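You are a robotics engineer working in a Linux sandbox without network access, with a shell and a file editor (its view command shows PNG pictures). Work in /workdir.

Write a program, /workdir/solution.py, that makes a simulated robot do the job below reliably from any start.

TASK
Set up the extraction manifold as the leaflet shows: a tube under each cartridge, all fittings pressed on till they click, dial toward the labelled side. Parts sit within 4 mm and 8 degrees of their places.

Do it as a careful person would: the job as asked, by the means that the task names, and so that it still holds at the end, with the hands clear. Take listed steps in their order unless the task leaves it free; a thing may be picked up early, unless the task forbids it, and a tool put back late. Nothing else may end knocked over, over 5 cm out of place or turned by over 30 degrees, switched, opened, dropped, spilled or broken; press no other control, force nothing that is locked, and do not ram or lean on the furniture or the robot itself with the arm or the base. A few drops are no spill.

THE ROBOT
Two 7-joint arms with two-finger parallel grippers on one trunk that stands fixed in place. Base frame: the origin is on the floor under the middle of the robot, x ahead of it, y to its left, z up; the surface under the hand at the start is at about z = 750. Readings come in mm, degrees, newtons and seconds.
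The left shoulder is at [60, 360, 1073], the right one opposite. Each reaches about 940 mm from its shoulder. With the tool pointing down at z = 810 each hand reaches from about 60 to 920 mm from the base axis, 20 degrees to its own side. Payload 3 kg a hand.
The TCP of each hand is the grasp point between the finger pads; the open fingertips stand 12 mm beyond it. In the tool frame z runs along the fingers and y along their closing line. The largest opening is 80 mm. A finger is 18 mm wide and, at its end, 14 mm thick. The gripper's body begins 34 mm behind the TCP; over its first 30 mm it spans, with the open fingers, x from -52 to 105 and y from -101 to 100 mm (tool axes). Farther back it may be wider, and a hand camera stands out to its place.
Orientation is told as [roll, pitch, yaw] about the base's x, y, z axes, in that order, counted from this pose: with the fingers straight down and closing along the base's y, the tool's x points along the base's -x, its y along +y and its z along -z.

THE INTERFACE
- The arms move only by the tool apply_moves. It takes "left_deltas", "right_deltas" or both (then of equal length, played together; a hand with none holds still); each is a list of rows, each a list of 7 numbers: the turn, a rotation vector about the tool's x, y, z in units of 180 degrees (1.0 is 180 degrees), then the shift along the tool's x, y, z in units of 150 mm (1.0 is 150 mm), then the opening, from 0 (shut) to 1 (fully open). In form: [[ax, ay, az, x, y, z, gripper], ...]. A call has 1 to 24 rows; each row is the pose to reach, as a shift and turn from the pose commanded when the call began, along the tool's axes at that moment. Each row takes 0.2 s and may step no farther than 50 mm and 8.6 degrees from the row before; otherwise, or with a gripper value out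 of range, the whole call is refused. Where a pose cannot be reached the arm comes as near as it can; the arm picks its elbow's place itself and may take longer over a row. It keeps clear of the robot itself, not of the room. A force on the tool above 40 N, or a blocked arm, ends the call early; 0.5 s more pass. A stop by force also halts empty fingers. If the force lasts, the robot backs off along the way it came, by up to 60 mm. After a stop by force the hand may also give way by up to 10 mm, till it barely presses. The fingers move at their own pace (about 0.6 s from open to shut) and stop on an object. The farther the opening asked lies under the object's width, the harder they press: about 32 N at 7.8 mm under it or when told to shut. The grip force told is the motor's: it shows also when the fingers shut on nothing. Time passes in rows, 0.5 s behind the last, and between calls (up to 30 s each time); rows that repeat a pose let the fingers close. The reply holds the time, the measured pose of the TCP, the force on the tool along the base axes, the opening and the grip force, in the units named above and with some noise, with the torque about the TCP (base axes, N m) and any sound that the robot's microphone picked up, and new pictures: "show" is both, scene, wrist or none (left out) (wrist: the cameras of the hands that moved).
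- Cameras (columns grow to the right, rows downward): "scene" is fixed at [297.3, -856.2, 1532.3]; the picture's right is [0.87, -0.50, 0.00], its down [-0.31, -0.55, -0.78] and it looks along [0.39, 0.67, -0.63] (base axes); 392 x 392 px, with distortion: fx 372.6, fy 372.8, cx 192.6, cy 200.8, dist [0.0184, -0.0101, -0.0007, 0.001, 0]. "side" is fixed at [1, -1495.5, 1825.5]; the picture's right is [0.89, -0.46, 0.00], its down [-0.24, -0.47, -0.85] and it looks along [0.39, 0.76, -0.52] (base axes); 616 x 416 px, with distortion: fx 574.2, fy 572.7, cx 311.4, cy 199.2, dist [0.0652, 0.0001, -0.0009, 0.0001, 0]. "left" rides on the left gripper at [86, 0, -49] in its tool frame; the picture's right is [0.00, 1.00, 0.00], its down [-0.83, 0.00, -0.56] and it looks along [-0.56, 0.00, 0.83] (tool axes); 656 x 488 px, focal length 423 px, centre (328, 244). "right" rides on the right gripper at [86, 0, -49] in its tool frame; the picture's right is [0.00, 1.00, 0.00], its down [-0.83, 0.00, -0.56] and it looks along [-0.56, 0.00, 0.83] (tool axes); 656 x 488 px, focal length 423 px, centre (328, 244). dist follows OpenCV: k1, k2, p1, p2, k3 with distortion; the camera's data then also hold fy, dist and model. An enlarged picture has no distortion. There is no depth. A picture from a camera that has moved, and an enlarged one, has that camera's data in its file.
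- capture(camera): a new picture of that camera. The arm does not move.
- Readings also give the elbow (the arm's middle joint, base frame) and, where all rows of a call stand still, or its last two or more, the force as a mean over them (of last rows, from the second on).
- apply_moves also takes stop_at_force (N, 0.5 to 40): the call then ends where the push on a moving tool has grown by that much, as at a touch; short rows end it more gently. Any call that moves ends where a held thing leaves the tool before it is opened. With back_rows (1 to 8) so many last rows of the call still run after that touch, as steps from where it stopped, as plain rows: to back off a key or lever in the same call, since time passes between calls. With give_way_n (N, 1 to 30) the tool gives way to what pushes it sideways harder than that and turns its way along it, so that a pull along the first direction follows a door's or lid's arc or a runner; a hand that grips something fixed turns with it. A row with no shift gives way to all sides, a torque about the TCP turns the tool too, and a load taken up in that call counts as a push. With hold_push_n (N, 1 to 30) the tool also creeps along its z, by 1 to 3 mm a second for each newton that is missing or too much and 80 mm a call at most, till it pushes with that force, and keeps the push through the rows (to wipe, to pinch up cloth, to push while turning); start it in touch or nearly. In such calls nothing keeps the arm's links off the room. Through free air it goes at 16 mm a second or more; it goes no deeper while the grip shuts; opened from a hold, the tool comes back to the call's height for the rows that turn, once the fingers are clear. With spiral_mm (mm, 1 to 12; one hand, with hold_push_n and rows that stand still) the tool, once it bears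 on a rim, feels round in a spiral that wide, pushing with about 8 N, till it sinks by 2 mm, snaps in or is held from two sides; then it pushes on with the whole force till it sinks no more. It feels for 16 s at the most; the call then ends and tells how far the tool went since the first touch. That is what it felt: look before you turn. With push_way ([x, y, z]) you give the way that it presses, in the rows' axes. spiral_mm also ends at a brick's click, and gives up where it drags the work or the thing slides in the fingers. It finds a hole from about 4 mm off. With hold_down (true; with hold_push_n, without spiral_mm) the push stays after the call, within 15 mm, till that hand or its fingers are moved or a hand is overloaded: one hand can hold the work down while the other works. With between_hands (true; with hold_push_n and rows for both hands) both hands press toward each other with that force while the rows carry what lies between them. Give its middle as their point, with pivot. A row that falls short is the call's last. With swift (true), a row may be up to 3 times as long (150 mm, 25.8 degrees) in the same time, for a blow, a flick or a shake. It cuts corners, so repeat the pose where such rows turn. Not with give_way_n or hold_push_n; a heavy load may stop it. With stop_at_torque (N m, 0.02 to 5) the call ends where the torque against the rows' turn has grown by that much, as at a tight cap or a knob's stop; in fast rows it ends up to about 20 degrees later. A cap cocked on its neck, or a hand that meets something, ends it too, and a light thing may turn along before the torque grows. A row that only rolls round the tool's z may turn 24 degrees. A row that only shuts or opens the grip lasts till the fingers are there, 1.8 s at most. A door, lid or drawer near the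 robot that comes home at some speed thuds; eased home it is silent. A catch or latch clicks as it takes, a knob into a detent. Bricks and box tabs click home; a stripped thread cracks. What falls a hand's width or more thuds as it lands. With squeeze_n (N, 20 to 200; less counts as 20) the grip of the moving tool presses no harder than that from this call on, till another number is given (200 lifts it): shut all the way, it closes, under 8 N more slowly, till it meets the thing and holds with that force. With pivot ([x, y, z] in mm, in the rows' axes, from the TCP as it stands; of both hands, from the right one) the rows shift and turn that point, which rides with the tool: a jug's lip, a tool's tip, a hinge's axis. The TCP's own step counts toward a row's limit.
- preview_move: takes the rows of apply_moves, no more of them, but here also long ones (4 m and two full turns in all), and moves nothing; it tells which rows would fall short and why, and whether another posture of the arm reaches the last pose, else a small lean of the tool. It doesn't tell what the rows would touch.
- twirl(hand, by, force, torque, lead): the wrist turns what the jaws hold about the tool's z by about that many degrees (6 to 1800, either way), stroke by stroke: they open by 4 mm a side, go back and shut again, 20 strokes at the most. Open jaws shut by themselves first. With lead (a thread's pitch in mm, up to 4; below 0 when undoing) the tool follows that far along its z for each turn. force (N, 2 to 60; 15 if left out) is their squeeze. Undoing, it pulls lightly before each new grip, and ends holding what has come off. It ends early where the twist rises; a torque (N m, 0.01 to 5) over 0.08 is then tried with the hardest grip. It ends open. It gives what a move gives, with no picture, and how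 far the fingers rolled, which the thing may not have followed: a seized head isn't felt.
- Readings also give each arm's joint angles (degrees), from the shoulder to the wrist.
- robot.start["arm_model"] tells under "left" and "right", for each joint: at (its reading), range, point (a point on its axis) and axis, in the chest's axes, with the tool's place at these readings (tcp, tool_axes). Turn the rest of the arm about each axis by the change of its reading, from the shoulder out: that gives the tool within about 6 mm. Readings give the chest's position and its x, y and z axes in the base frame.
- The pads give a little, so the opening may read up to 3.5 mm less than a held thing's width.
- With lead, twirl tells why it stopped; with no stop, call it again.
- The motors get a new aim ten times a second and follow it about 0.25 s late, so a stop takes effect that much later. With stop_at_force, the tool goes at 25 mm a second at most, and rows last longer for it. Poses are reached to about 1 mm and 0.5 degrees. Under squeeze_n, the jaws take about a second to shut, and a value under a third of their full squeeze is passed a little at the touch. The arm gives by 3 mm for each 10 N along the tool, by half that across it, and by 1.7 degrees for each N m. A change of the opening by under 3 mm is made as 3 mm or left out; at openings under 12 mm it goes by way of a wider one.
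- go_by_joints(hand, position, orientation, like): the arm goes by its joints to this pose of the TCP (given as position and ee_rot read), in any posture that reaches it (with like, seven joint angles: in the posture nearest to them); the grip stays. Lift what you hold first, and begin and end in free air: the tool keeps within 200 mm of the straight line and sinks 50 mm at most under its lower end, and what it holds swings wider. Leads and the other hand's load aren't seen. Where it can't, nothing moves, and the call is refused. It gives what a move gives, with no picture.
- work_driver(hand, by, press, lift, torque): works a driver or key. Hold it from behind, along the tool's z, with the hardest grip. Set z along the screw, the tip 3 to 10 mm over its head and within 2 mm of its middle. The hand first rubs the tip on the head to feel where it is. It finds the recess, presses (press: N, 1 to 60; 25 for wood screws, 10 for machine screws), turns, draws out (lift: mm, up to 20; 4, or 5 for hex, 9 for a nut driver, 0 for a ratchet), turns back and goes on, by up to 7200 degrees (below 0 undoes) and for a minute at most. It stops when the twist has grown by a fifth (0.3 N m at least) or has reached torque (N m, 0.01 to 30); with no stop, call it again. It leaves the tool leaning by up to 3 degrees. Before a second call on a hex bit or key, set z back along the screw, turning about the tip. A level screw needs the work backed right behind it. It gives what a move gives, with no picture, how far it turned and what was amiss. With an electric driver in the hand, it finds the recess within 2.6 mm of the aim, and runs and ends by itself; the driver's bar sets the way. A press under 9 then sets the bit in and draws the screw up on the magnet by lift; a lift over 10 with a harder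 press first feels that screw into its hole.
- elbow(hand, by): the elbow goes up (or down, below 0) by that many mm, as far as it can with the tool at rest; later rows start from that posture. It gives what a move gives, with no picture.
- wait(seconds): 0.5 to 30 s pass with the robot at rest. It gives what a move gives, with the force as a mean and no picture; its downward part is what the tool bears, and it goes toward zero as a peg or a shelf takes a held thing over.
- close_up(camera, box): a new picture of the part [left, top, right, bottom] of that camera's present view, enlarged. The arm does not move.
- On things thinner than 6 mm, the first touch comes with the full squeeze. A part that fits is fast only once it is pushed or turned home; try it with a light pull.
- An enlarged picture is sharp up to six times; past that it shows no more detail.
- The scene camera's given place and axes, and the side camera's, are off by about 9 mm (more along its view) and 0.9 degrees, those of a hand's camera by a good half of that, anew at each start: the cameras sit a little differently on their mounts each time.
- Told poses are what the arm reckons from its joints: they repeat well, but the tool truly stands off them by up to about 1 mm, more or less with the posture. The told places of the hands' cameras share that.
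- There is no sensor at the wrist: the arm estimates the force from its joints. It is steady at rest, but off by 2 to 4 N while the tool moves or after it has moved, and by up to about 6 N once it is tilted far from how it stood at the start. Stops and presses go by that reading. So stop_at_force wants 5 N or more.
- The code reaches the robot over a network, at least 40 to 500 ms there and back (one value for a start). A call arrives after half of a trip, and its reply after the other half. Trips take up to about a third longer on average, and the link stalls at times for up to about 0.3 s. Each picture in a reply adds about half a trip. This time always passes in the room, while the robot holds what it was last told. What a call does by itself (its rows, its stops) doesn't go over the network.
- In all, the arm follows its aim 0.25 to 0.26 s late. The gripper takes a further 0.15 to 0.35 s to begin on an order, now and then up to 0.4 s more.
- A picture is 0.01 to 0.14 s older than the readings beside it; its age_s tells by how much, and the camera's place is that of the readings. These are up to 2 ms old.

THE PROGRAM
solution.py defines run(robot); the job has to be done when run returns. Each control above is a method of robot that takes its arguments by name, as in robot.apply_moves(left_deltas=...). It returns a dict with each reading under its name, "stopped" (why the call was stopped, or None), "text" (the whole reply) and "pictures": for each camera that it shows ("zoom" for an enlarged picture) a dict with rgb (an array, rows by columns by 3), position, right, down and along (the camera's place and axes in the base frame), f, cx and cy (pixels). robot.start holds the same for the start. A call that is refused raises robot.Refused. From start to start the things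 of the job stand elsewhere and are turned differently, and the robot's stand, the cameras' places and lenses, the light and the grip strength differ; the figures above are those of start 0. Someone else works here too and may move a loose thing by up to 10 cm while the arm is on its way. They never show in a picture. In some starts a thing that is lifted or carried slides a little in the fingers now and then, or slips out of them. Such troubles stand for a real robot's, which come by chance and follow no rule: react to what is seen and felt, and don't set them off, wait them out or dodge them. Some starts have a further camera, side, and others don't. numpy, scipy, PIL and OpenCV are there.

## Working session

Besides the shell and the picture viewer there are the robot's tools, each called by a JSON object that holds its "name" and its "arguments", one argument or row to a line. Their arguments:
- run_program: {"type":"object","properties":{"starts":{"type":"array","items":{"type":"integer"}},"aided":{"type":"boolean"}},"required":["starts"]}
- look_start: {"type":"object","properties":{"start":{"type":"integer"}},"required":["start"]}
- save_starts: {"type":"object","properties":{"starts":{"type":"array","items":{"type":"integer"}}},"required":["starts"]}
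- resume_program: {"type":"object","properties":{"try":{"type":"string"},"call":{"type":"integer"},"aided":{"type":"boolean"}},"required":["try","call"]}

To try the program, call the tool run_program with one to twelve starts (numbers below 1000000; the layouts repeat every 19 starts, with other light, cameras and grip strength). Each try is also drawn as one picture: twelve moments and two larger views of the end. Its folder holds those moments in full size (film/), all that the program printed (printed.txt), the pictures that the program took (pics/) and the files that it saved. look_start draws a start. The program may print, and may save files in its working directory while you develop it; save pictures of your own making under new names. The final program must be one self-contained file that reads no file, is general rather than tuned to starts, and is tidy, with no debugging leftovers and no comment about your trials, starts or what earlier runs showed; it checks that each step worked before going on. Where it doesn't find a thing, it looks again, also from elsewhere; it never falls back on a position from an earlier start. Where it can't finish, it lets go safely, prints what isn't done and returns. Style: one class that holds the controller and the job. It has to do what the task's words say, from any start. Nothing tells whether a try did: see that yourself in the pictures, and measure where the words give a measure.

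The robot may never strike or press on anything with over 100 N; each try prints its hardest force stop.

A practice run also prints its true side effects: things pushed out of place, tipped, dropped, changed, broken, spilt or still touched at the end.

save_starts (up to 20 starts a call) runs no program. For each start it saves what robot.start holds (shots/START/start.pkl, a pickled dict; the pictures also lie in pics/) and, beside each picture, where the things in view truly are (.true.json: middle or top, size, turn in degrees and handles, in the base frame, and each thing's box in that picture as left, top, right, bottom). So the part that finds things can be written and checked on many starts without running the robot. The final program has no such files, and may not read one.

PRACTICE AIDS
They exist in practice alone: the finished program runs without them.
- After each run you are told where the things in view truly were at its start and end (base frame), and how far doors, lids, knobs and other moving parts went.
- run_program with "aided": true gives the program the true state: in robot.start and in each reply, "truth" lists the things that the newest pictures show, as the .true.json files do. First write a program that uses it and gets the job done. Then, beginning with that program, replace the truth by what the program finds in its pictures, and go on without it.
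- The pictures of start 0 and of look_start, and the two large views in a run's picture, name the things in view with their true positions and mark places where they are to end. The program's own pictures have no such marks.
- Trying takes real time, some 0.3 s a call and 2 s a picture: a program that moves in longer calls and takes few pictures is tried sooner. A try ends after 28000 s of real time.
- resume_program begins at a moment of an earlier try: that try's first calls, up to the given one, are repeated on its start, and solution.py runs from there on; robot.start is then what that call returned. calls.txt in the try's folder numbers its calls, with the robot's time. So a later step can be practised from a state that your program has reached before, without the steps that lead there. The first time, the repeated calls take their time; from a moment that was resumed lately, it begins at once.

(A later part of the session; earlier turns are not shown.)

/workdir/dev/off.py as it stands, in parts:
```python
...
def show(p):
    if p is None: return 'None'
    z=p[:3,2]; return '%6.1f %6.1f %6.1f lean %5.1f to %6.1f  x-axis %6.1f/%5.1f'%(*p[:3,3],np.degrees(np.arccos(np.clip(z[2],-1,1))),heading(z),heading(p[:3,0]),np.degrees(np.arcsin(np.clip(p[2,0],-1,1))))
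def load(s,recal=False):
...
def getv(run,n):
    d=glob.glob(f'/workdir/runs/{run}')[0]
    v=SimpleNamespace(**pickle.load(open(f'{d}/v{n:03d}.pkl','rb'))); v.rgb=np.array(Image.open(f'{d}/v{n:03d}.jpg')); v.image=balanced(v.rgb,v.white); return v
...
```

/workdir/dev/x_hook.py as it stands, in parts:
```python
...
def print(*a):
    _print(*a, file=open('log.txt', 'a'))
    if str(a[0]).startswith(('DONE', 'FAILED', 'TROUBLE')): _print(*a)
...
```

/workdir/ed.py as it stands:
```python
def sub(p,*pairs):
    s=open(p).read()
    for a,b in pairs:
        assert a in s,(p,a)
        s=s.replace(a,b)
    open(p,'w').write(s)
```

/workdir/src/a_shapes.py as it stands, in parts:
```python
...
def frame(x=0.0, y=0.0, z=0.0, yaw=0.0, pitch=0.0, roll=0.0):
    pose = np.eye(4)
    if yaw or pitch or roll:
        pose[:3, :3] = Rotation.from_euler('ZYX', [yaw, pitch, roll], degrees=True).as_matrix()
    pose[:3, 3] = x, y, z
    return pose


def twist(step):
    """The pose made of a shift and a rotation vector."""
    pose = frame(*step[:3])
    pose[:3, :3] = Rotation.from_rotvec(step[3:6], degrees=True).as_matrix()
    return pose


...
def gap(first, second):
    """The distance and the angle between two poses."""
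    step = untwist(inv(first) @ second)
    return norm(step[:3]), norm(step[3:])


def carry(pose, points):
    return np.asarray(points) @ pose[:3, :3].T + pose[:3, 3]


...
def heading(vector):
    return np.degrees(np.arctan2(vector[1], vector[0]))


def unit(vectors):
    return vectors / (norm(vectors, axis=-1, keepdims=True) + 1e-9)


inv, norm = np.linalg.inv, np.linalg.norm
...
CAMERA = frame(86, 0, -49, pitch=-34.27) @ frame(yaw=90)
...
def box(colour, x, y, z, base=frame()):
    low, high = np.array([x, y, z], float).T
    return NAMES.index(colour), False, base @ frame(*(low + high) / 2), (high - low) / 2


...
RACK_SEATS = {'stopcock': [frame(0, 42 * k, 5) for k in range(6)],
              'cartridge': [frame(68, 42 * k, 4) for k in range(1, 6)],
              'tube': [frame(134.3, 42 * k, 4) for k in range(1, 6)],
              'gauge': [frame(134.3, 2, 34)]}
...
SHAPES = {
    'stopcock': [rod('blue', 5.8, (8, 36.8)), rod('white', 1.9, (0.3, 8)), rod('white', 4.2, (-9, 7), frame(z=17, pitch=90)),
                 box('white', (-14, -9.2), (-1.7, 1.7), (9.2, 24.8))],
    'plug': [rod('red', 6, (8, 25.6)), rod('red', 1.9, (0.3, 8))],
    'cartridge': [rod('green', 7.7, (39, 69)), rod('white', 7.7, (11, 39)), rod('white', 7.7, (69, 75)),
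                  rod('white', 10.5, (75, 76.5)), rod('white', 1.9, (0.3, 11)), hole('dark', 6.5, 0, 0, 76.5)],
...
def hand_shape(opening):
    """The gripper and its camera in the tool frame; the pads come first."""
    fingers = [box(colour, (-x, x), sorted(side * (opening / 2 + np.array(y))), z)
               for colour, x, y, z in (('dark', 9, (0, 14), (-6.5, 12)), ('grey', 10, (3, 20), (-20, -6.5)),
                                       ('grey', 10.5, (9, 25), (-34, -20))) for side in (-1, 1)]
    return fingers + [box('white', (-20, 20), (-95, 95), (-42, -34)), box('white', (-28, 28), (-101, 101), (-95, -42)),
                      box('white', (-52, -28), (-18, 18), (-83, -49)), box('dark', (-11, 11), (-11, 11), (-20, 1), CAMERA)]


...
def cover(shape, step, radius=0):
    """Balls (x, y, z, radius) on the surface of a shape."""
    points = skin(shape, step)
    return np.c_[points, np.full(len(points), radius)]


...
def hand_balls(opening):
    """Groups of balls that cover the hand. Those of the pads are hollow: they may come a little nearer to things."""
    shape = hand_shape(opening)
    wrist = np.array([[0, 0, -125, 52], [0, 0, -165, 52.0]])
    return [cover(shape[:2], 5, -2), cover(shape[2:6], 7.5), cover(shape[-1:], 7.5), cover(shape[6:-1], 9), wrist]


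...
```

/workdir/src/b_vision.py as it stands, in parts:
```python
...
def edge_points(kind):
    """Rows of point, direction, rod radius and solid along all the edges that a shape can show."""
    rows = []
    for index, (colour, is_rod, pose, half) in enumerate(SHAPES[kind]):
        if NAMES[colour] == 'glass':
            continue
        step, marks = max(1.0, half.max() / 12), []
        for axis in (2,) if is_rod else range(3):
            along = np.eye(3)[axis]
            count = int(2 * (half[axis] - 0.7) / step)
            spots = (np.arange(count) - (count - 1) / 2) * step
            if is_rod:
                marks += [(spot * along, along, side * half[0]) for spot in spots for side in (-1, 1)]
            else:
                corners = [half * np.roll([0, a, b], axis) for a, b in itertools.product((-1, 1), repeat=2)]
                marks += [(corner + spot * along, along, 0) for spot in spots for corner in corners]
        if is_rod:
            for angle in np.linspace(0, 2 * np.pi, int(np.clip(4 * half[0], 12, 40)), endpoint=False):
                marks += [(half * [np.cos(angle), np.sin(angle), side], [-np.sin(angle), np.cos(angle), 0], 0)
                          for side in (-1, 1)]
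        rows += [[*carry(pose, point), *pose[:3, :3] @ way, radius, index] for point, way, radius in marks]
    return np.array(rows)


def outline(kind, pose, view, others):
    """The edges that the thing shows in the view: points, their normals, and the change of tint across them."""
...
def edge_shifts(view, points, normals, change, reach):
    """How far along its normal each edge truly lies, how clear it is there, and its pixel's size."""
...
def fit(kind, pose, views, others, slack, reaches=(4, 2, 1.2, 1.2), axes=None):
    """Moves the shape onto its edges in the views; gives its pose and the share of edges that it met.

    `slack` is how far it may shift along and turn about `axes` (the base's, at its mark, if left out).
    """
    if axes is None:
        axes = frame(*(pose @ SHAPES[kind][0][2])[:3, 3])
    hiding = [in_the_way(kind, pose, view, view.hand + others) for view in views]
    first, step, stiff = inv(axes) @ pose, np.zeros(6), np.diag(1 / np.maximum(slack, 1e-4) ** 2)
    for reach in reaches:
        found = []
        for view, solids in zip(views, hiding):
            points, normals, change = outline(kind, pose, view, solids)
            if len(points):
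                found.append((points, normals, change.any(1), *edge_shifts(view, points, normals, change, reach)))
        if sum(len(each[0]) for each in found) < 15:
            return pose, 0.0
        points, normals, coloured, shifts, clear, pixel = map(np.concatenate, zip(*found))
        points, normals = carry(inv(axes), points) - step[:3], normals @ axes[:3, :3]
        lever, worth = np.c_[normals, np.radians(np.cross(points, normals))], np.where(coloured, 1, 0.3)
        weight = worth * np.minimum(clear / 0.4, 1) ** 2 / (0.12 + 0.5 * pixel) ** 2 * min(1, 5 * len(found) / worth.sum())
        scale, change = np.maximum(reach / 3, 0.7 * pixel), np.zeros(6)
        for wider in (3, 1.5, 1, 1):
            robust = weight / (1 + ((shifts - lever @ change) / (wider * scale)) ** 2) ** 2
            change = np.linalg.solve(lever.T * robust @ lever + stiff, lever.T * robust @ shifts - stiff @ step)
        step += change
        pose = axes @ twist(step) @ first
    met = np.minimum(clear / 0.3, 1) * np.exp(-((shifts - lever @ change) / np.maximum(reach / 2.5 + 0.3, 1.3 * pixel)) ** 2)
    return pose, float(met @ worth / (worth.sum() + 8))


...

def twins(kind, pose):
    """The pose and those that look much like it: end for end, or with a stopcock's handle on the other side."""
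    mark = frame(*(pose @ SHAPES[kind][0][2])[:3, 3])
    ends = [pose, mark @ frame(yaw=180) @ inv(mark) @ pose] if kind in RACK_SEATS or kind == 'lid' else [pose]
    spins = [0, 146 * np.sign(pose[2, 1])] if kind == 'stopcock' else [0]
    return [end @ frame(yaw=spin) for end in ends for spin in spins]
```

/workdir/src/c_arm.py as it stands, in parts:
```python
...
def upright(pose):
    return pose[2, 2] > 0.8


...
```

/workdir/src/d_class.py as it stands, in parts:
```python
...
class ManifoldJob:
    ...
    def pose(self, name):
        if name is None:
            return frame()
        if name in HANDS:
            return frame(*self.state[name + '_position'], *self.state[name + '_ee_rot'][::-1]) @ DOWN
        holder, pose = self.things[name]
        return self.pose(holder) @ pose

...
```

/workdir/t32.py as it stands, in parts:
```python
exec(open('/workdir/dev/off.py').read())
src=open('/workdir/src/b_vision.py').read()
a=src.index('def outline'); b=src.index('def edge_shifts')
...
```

View /workdir/v.png

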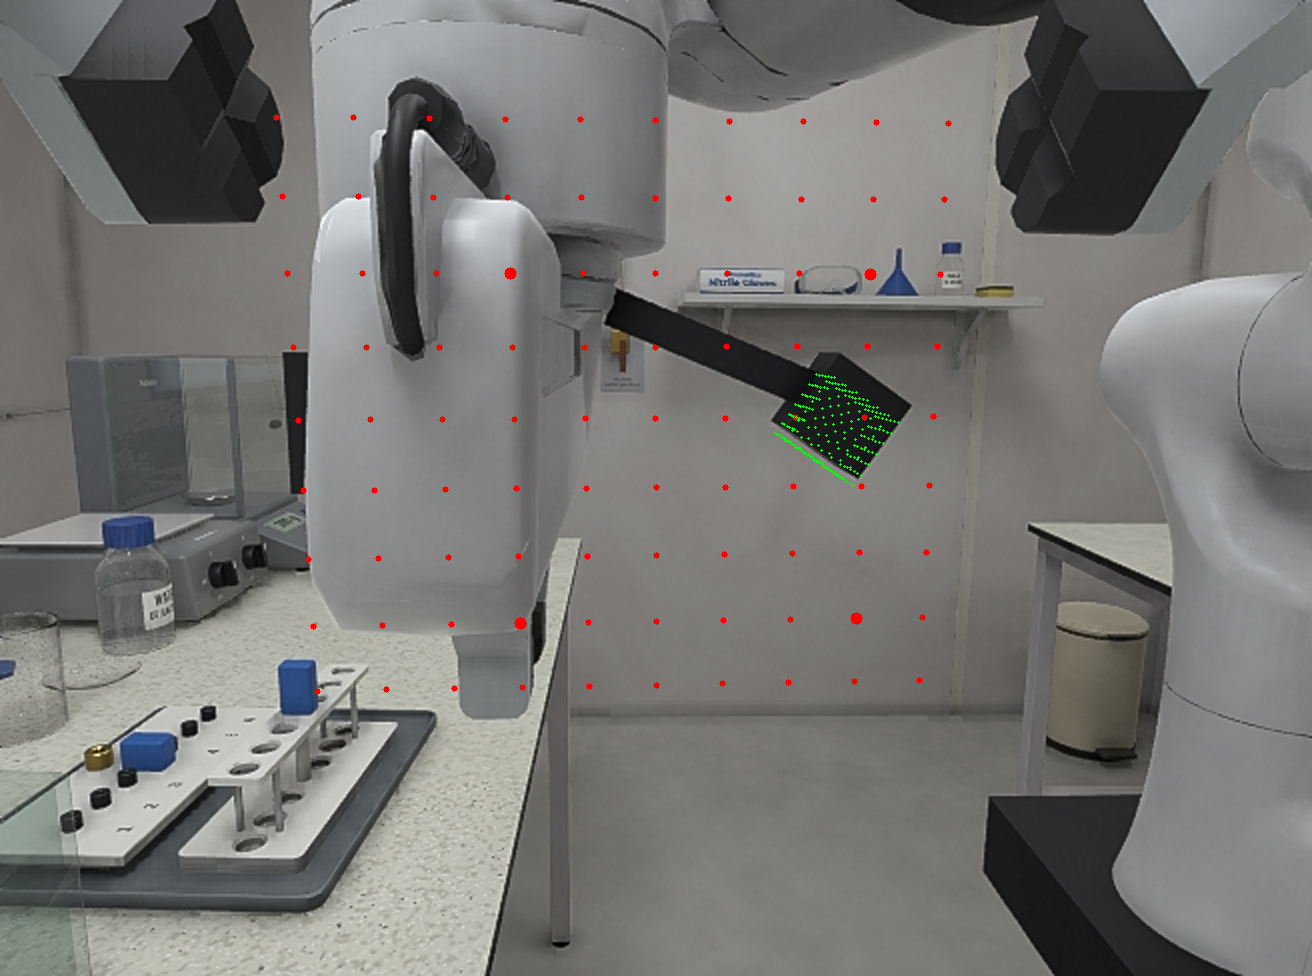

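```bash
cd /workdir && cp -r src src_017 && cat > e1.py <<'E'
from ed import sub
sub('src/a_shapes.py',
("""box('white', (-28, 28), (-101, 101), (-95, -42)),
                      box('white', (-52, -28), (-18, 18), (-83, -49)), box('dark', (-11, 11), (-11, 11), (-20, 1), CAMERA)]""",
"""box('white', (-28, 28), (-101, 101), (-110, -42)),
                      box('white', (-52, -28), (-18, 18), (-83, -49)),
                      box('dark', (0, 66), (-8, 8), (-5.5, 5.5), frame(26, 0, -91, pitch=-22)),
                      box('dark', (-12.5, 12.5), (-12.5, 12.5), (-26, 0), CAMERA)]"""),
("cover(shape[-1:], 7.5), cover(shape[6:-1], 9), wrist]", "cover(shape[-2:], 6), cover(shape[6:-2], 9), wrist]"))
sub('src/b_vision.py',
("""    return np.array(rows)


def outline""", """    if kind == 'stopcock':  # where the white barrel comes out of the body
        round_barrel = np.linspace(0, 2 * np.pi, 28, endpoint=False)
        y, z = 4.15 * np.cos(round_barrel), 17 + 4.15 * np.sin(round_barrel)
        for side in (-1, 1):
            seam = np.c_[side * np.sqrt(5.8 ** 2 - y ** 2), y, z]
            rows += np.c_[seam, unit(np.gradient(seam, axis=0)), np.zeros((len(seam), 2))].tolist()
    return np.array(rows)


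def outline"""),
("""    `slack` is how far it may shift along and turn about `axes` (the base's, at its mark, if left out).
    \"\"\"
    if axes is None:
        axes = frame(*(pose @ SHAPES[kind][0][2])[:3, 3])
""", """    `slack` is how far it may shift along and turn about `axes` (if left out: level ones at its mark, x along
    a lying thing). A stopcock is also free to spin about its own axis.
    \"\"\"
    if axes is None:
        axes = frame(*(pose @ SHAPES[kind][0][2])[:3, 3], heading(pose[:3, 2]))
    slack = np.r_[slack, 30 * (kind == 'stopcock')]
"""),
("inv(axes) @ pose, np.zeros(6), np.diag", "inv(axes) @ pose, np.zeros(7), np.diag"),
("""        points, normals = carry(inv(axes), points) - step[:3], normals @ axes[:3, :3]
        lever, worth = np.c_[normals, np.radians(np.cross(points, normals))], np.where(coloured, 1, 0.3)
""", """        spin = np.cross(points - pose[:3, 3], normals) @ pose[:3, 2]
        points, normals = carry(inv(axes), points) - step[:3], normals @ axes[:3, :3]
        lever, worth = np.c_[normals, np.radians(np.c_[np.cross(points, normals), spin])], np.where(coloured, 1, 0.3)
"""),
("0.7 * pixel), np.zeros(6)", "0.7 * pixel), np.zeros(7)"),
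("pose = axes @ twist(step) @ first\n", "pose = axes @ twist(step) @ first @ frame(yaw=step[6])\n"),
("""def twins(kind, pose):
    \"\"\"The pose and those that look much like it: end for end, or with a stopcock's handle on the other side.\"\"\"
    mark = frame(*(pose @ SHAPES[kind][0][2])[:3, 3])
    ends = [pose, mark @ frame(yaw=180) @ inv(mark) @ pose] if kind in RACK_SEATS or kind == 'lid' else [pose]
    spins = [0, 146 * np.sign(pose[2, 1])] if kind == 'stopcock' else [0]
    return [end @ frame(yaw=spin) for end in ends for spin in spins]
""", """def spun(kind, pose):
    \"\"\"The pose and, for a stopcock, those with its handle elsewhere.\"\"\"
    return [pose @ frame(yaw=spin) for spin in range(0, 360, 60 if kind == 'stopcock' else 360)]


def twins(kind, pose):
    \"\"\"The pose and those that look much like it: end for end, or with a stopcock's handle on the other side.\"\"\"
    mark = frame(*(pose @ SHAPES[kind][0][2])[:3, 3])
    ends = [pose, mark @ frame(yaw=180) @ inv(mark) @ pose] if kind in RACK_SEATS or kind == 'lid' else [pose]
    spins = [0, -2 * heading(-pose[2, :2] * [1, -1])] if kind == 'stopcock' else [0]
    return [end @ frame(yaw=spin) for end in ends for spin in spins]
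"""))
E
python e1.py; cat > t52.py <<'E'
exec(open('/workdir/dev/off.py').read())
p=frame(z=6,pitch=90)@frame(yaw=107)
for q in twins('stopcock',p): print(show(q))
p=frame(z=6,pitch=90)@frame(yaw=-80)
for q in twins('stopcock',p): print(show(q))
E
python t52.py
```

```text
   0.0    0.0    6.0 lean  90.0 to    0.0  x-axis   90.0/ 17.0
   0.0    0.0    6.0 lean  90.0 to    0.0  x-axis  -90.0/ 17.0
  44.8   -0.0    6.0 lean  90.0 to  180.0  x-axis  -90.0/ 17.0
  44.8   -0.0    6.0 lean  90.0 to  180.0  x-axis   90.0/ 17.0
   0.0    0.0    6.0 lean  90.0 to    0.0  x-axis  -90.0/-10.0
   0.0    0.0    6.0 lean  90.0 to    0.0  x-axis   90.0/-10.0
  44.8   -0.0    6.0 lean  90.0 to  180.0  x-axis   90.0/-10.0
  44.8   -0.0    6.0 lean  90.0 to  180.0  x-axis  -90.0/-10.0
```

```bash
cd /workdir && export OMP_NUM_THREADS=1 OPENBLAS_NUM_THREADS=1; cat > t53.py <<'E'
exec(open('/workdir/dev/off.py').read())
out=[]
for run in sys.argv[1:]:
  for f in sorted(glob.glob(f'/workdir/runs/{run}/v*.pkl')):
    n=int(f[-7:-4]); v=getv(run,n); fs=[x for x in v.fits if x['kind']=='stopcock' and (x['axes'] is None or x['slack'][1]<1)]
    if not fs: continue
    if fs[0]['axes'] is not None: v.hand=v.hand[:10]
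    x=fs[0]; old=max(fs,key=lambda x:x['score']); p=x['before']; held=x['axes'] is not None
    mode='held' if held else 'stand' if upright(p) else 'lying'
    starts=spun('stopcock',p)
    if mode=='lying': starts+=spun('stopcock',twins('stopcock',p)[2])
    t=time.time()
    res=sorted((fit('stopcock',q,[v],x['others'],x['slack'],x['reaches'],x['axes']) for q in starts),key=lambda r:-r[1])
    b=res[0]; other=[r[1] for r in res if gap(r[0],b[0])[1]>25]
    out.append((run,n,mode,b[1],max(other+[0]),gap(b[0],old['pose'])[1],old['score'],b[0]))
    print(run[-7:],n,mode,'%.2f next %.2f | old %.2f diff %3.0f'%(b[1],max(other+[0]),old['score'],gap(b[0],old['pose'])[1]),'spin %.1f'%heading(b[0][:3,0]) if upright(b[0]) else 'elev %.0f'%np.degrees(np.arcsin(b[0][2,0])),'%.1fs'%(time.time()-t))
pickle.dump(out,open('dev/spin_%s.pkl'%sys.argv[1],'wb'))
E
python t53.py 017_start4 > o1.txt & python t53.py 017_start1 > o2.txt; wait; cat o1.txt | cut -c8-
```

```text
 21 lying 0.88 next 0.85 | old 0.85 diff   5 elev 12 0.2s
 27 held 0.64 next 0.50 | old 0.64 diff   1 elev 6 0.1s
 31 held 0.65 next 0.51 | old 0.65 diff   2 elev 20 0.1s
 35 lying 0.85 next 0.66 | old 0.68 diff 177 elev -14 0.2s
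 140 lying 0.81 next 0.75 | old 0.74 diff 175 elev -12 0.2s
 151 held 0.75 next 0.67 | old 0.61 diff 144 spin -110.6 0.1s
 153 held 0.82 next 0.78 | old 0.63 diff 145 spin -109.7 0.1s
 157 stand 0.86 next 0.78 | old 0.66 diff 143 spin -109.9 0.1s
 161 stand 0.83 next 0.76 | old 0.66 diff 151 spin -109.3 0.1s
 166 held 0.83 next 0.76 | old 0.63 diff 155 spin 149.4 0.1s
 168 held 0.81 next 0.67 | old 0.64 diff 161 spin 154.2 0.1s
 170 held 0.66 next 0.63 | old 0.57 diff 159 spin 161.9 0.1s
 172 held 0.76 next 0.64 | old 0.64 diff 164 spin 160.4 0.1s
 174 held 0.77 next 0.73 | old 0.54 diff 135 spin 135.9 0.1s
 176 held 0.85 next 0.75 | old 0.58 diff 136 spin 134.6 0.1s
 180 stand 0.83 next 0.78 | old 0.60 diff 132 spin 136.7 0.1s
 185 lying 0.83 next 0.76 | old 0.79 diff   5 elev 12 0.2s
 192 held 0.79 next 0.74 | old 0.73 diff   4 spin -100.4 0.1s
 194 held 0.80 next 0.72 | old 0.78 diff   5 spin -100.5 0.1s
 198 stand 0.78 next 0.74 | old 0.77 diff   3 spin -101.5 0.1s
 202 stand 0.83 next 0.74 | old 0.80 diff   0 spin -102.2 0.1s
 207 held 0.76 next 0.70 | old 0.68 diff   0 spin -0.1 0.1s
 209 held 0.80 next 0.70 | old 0.77 diff   1 spin 1.6 0.1s
 213 stand 0.79 next 0.68 | old 0.79 diff   0 spin -1.4 0.1s
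 218 lying 0.76 next 0.72 | old 0.78 diff   6 elev 11 0.2s
 226 held 0.76 next 0.69 | old 0.72 diff   5 spin -88.9 0.1s
 228 held 0.81 next 0.72 | old 0.76 diff   4 spin -92.3 0.1s
 232 stand 0.75 next 0.73 | old 0.74 diff   8 spin -100.7 0.1s
 236 stand 0.85 next 0.74 | old 0.84 diff   1 spin -99.9 0.1s
 241 held 0.82 next 0.69 | old 0.77 diff   0 spin -1.8 0.1s
 243 held 0.85 next 0.72 | old 0.79 diff   0 spin -0.3 0.1s
 247 stand 0.79 next 0.67 | old 0.76 diff   0 spin 1.4 0.1s
 249 lying 0.87 next 0.76 | old 0.80 diff   5 elev 11 0.2s
 270 lying 0.84 next 0.76 | old 0.80 diff   6 elev 11 0.2s
 272 lying 0.85 next 0.75 | old 0.74 diff   5 elev 12 0.2s
 277 held 0.71 next 0.71 | old 0.56 diff 175 elev -23 0.1s
 281 held 0.58 next 0.50 | old 0.61 diff 123 spin 63.1 0.1s
 283 held 0.57 next 0.53 | old 0.60 diff 124 spin 64.2 0.1s
 285 held 0.54 next 0.52 | old 0.59 diff  34 spin -25.4 0.1s
 292 stand 0.33 next 0.31 | old 0.24 diff 123 spin 78.6 0.1s
 314 lying 0.85 next 0.78 | old 0.78 diff   5 elev 12 0.2s
 335 lying 0.83 next 0.82 | old 0.75 diff   6 elev 10 0.2s
 340 held 0.00 next 0.00 | old 0.60 diff   6 elev 17 0.0s
 342 held 0.69 next 0.67 | old 0.67 diff  48 elev -31 0.0s
 346 lying 0.80 next 0.78 | old 0.79 diff   4 elev 12 0.2s
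 349 lying 0.81 next 0.75 | old 0.78 diff   6 elev 11 0.2s
 356 held 0.80 next 0.69 | old 0.77 diff   6 spin -9.6 0.1s
 358 held 0.83 next 0.73 | old 0.75 diff   5 spin -10.3 0.1s
 364 stand 0.71 next 0.66 | old 0.56 diff  31 spin -11.4 0.1s
 368 stand 0.82 next 0.78 | old 0.65 diff  43 spin -13.2 0.1s
 370 stand 0.86 next 0.78 | old 0.64 diff  46 spin -13.1 0.1s
 375 held 0.82 next 0.57 | old 0.42 diff  60 spin 54.6 0.1s
 377 held 0.68 next 0.40 | old 0.49 diff  68 spin 61.5 0.1s
 379 held 0.31 next 0.31 | old 0.47 diff  70 spin 60.0 0.1s
 381 held 0.76 next 0.59 | old 0.43 diff  63 spin 59.0 0.1s
 383 held 0.38 next 0.38 | old 0.50 diff 119 spin 118.5 0.1s
 385 held 0.47 next 0.44 | old 0.48 diff  69 spin 49.1 0.1s
```

```bash
cd /workdir && export OMP_NUM_THREADS=1 OPENBLAS_NUM_THREADS=1; (python t53.py 017_start5 > o3.txt; python t53.py 017_start7 > o5.txt; python t53.py 017_start10 > o7.txt ) & (python t53.py 017_start0 > o4.txt; python t53.py 017_start14 > o6.txt); wait; cat > t54.py <<'E'
exec(open('/workdir/dev/off.py').read())
rows=[r for f in sorted(glob.glob('dev/spin_*.pkl')) for r in pickle.load(open(f,'rb')) if r[3]>0.62]
def ev(pose,v,others,reach):
    P,N,ch=outline('stopcock',pose,v,v.hand+others)
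    loc=carry(inv(pose),P); k=(np.hypot(loc[:,0],loc[:,1])>6.3)
    if not k.any(): return np.zeros(0),np.zeros(0),np.zeros(0,bool)
    sh,cl,px=edge_shifts(v,P[k],N[k],ch[k],reach)
    return sh,cl,ch[k].any(1)
data=[]
for run,n,mode,sc,nx,_,_,p in rows:
    v=getv(run,n); x=[x for x in v.fits if x['kind']=='stopcock'][0]
    if x['axes'] is not None: v.hand=v.hand[:10]
    data.append((run,n,mode,sc-nx,{r:[ev(q,v,x['others'],r) for q in (p,p@frame(yaw=180))] for r in (1.2,0.6,0.35)}))
pickle.dump(data,open('dev/handle.pkl','wb'))
E
python t54.py; cat > t55.py <<'E'
import pickle,numpy as np
data=pickle.load(open('dev/handle.pkl','rb')); print(len(data), 'now', np.round(np.percentile([d[3] for d in data],[1,5,20,50]),3))
for r in (1.2,0.6,0.35):
  for th in (0.3,0.15,0.08):
   for b in (0.3,0.45):
    m=[]
    for run,n,mode,_,d in data:
        s=[(np.minimum(cl/th,1)*np.exp(-(sh/(r*0.8))**2)-b).sum() for sh,cl,c in d[r]]
        m.append(s[0]-s[1])
    m=np.array(m); print(r,th,b,np.round(np.percentile(m,[1,5,20,50]),1),'neg',(m<0).sum(),'z %.2f'%(m.mean()/m.std()),[(data[k][0][9:],data[k][1]) for k in np.argsort(m)[:4]])
E
python t55.py
```

```text
252 now [0.009 0.02  0.049 0.077]
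1.2 0.3 0.3 [-0.5  3.2 13.3 18.2] neg 4 z 2.32 [('5', 236), ('1', 205), ('1', 79), ('1', 397)]
1.2 0.3 0.45 [-0.7  5.3 13.9 18.8] neg 4 z 2.42 [('5', 236), ('1', 205), ('1', 397), ('1', 79)]
1.2 0.15 0.3 [-0.5  1.3  9.4 14.7] neg 5 z 2.00 [('5', 236), ('1', 205), ('1', 79), ('5', 251)]
1.2 0.15 0.45 [-0.6  4.  10.2 15.4] neg 4 z 2.21 [('5', 236), ('1', 205), ('1', 79), ('1', 397)]
1.2 0.08 0.3 [-3.7  0.   5.7 11.2] neg 10 z 1.59 [('1', 205), ('5', 227), ('5', 236), ('7', 150)]
1.2 0.08 0.45 [-2.3  0.4  6.9 11.7] neg 6 z 1.84 [('1', 205), ('5', 236), ('5', 227), ('7', 150)]
0.6 0.3 0.3 [-0.   4.3 12.1 17.3] neg 3 z 2.31 [('5', 236), ('1', 397), ('7', 40), ('1', 444)]
0.6 0.3 0.45 [-0.1  4.9 12.6 17.9] neg 3 z 2.37 [('5', 236), ('1', 397), ('7', 40), ('1', 444)]
0.6 0.15 0.3 [-0.8  1.7  8.8 14.6] neg 5 z 2.11 [('5', 236), ('5', 214), ('7', 195), ('1', 397)]
0.6 0.15 0.45 [-0.1  1.7 10.  14.8] neg 3 z 2.27 [('5', 236), ('1', 397), ('7', 40), ('1', 444)]
0.6 0.08 0.3 [-5.6 -0.   4.3 10.3] neg 13 z 1.54 [('5', 214), ('7', 195), ('5', 227), ('5', 182)]
0.6 0.08 0.45 [-3.   0.   5.4 11.2] neg 9 z 1.77 [('7', 195), ('5', 214), ('5', 193), ('5', 236)]
0.35 0.3 0.3 [-0.1  2.4  8.5 13.5] neg 3 z 2.03 [('5', 236), ('1', 397), ('7', 40), ('1', 444)]
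0.35 0.3 0.45 [-0.5  2.2  8.3 13.9] neg 4 z 2.04 [('5', 236), ('1', 397), ('4', 27), ('7', 40)]
0.35 0.15 0.3 [-0.2  0.9  6.3 11.9] neg 4 z 1.86 [('5', 236), ('0', 392), ('1', 397), ('7', 40)]
0.35 0.15 0.45 [-0.6  0.9  7.2 12.3] neg 5 z 1.93 [('5', 236), ('0', 392), ('1', 397), ('4', 27)]
0.35 0.08 0.3 [-4.9 -0.7  3.   9.1] neg 17 z 1.41 [('0', 392), ('5', 236), ('5', 312), ('1', 319)]
0.35 0.08 0.45 [-2.8 -0.1  4.5  9.5] neg 13 z 1.55 [('0', 392), ('5', 236), ('1', 319), ('7', 200)]
```

```bash
cd /workdir && export OMP_NUM_THREADS=1 OPENBLAS_NUM_THREADS=1; cat > t56.py <<'E'
exec(open('/workdir/dev/off.py').read())
S=collections.defaultdict(list)
for f in sorted(glob.glob(f'/workdir/runs/{sys.argv[1]}*/v*.pkl')):
    v=pickle.load(open(f,'rb')); best={}
    for x in v['fits']:
        mode='mouth' if x['slack'][0]==2 else 'held' if x['axes'] is not None else 'stand' if upright(x['pose']) else 'lying'
        best[x['kind'],mode]=max(best.get((x['kind'],mode),0),x['score'])
    for k,s in best.items(): S[k].append((round(s,2),f.split('start')[1].replace('.pkl','')))
for k in sorted(S):
    a=sorted(S[k]); print(k,len(a),'med',a[len(a)//2][0],' '.join('%.2f:%s'%x for x in a[:6]))
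E
python t56.py 017
```

```text
('carrier', 'held') 14 med 0.79 0.72:7/v059 0.74:1/v107 0.75:5/v041 0.76:1/v105 0.76:5/v043 0.78:14/v194
('carrier', 'stand') 16 med 0.78 0.06:10/v263 0.12:10/v266 0.73:5/v047 0.74:1/v111 0.75:0/v101 0.75:4/v053
('cartridge', 'held') 17 med 0.8 0.67:10/v188 0.69:10/v190 0.71:7/v388 0.72:7/v423 0.73:14/v167 0.73:7/v390
('cartridge', 'lying') 7 med 0.79 0.61:7/v379 0.63:7/v381 0.78:14/v171 0.79:7/v416 0.81:10/v183 0.81:10/v194
('cartridge', 'stand') 12 med 0.87 0.81:7/v394 0.86:7/v374 0.86:7/v449 0.87:7/v361 0.87:7/v363 0.87:7/v399
('gauge', 'held') 6 med 0.76 0.65:0/v251 0.67:0/v249 0.75:0/v265 0.76:0/v267 0.84:7/v467 0.87:7/v469
('gauge', 'stand') 6 med 0.8 0.63:0/v255 0.72:0/v242 0.78:7/v462 0.80:0/v258 0.80:0/v271 0.81:7/v473
('lid', 'held') 10 med 0.82 0.80:1/v188 0.81:5/v128 0.81:7/v139 0.81:7/v141 0.82:0/v283 0.82:0/v285
('lid', 'mouth') 49 med 0.83 0.58:4/v383 0.66:0/v382 0.73:0/v349 0.73:7/v467 0.74:0/v485 0.74:7/v342
('lid', 'stand') 10 med 0.8 0.53:0/v289 0.69:4/v135 0.75:1/v183 0.78:7/v146 0.79:0/v278 0.80:1/v194
('plug', 'held') 8 med 0.75 0.70:0/v080 0.71:7/v327 0.72:7/v344 0.73:1/v536 0.75:7/v329 0.75:7/v342
('plug', 'lying') 8 med 0.84 0.81:0/v068 0.82:0/v073 0.82:1/v529 0.83:5/v030 0.84:0/v085 0.85:5/v020
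('plug', 'stand') 3 med 0.84 0.81:7/v333 0.84:7/v337 0.85:7/v348
('rack', 'mouth') 89 med 0.47 0.00:14/v029 0.00:14/v031 0.00:14/v073 0.00:14/v075 0.00:5/v268 0.00:5/v270
('stopcock', 'held') 145 med 0.72 0.40:14/v069 0.40:14/v075 0.42:4/v375 0.43:4/v381 0.47:4/v379 0.48:4/v385
('stopcock', 'lying') 79 med 0.78 0.06:10/v020 0.09:0/v033 0.30:5/v375 0.30:5/v383 0.32:5/v371 0.32:5/v387
('stopcock', 'mouth') 10 med 0.76 0.69:7/v456 0.71:7/v404 0.72:7/v454 0.75:7/v368 0.75:7/v406 0.76:7/v443
('stopcock', 'stand') 74 med 0.8 0.10:1/v461 0.22:5/v294 0.23:14/v037 0.24:4/v292 0.24:5/v274 0.34:14/v083
('tank', 'stand') 16 med 0.73 0.68:1/v089 0.69:0/v099 0.70:0/v274 0.70:14/v185 0.70:4/v122 0.71:1/v098
('tube', 'held') 92 med 0.76 0.65:5/v056 0.66:1/v120 0.66:4/v103 0.66:5/v054 0.66:7/v086 0.67:4/v077
('tube', 'stand') 78 med 0.76 0.60:5/v062 0.61:5/v049 0.62:14/v253 0.62:5/v060 0.63:7/v091 0.64:1/v124
```

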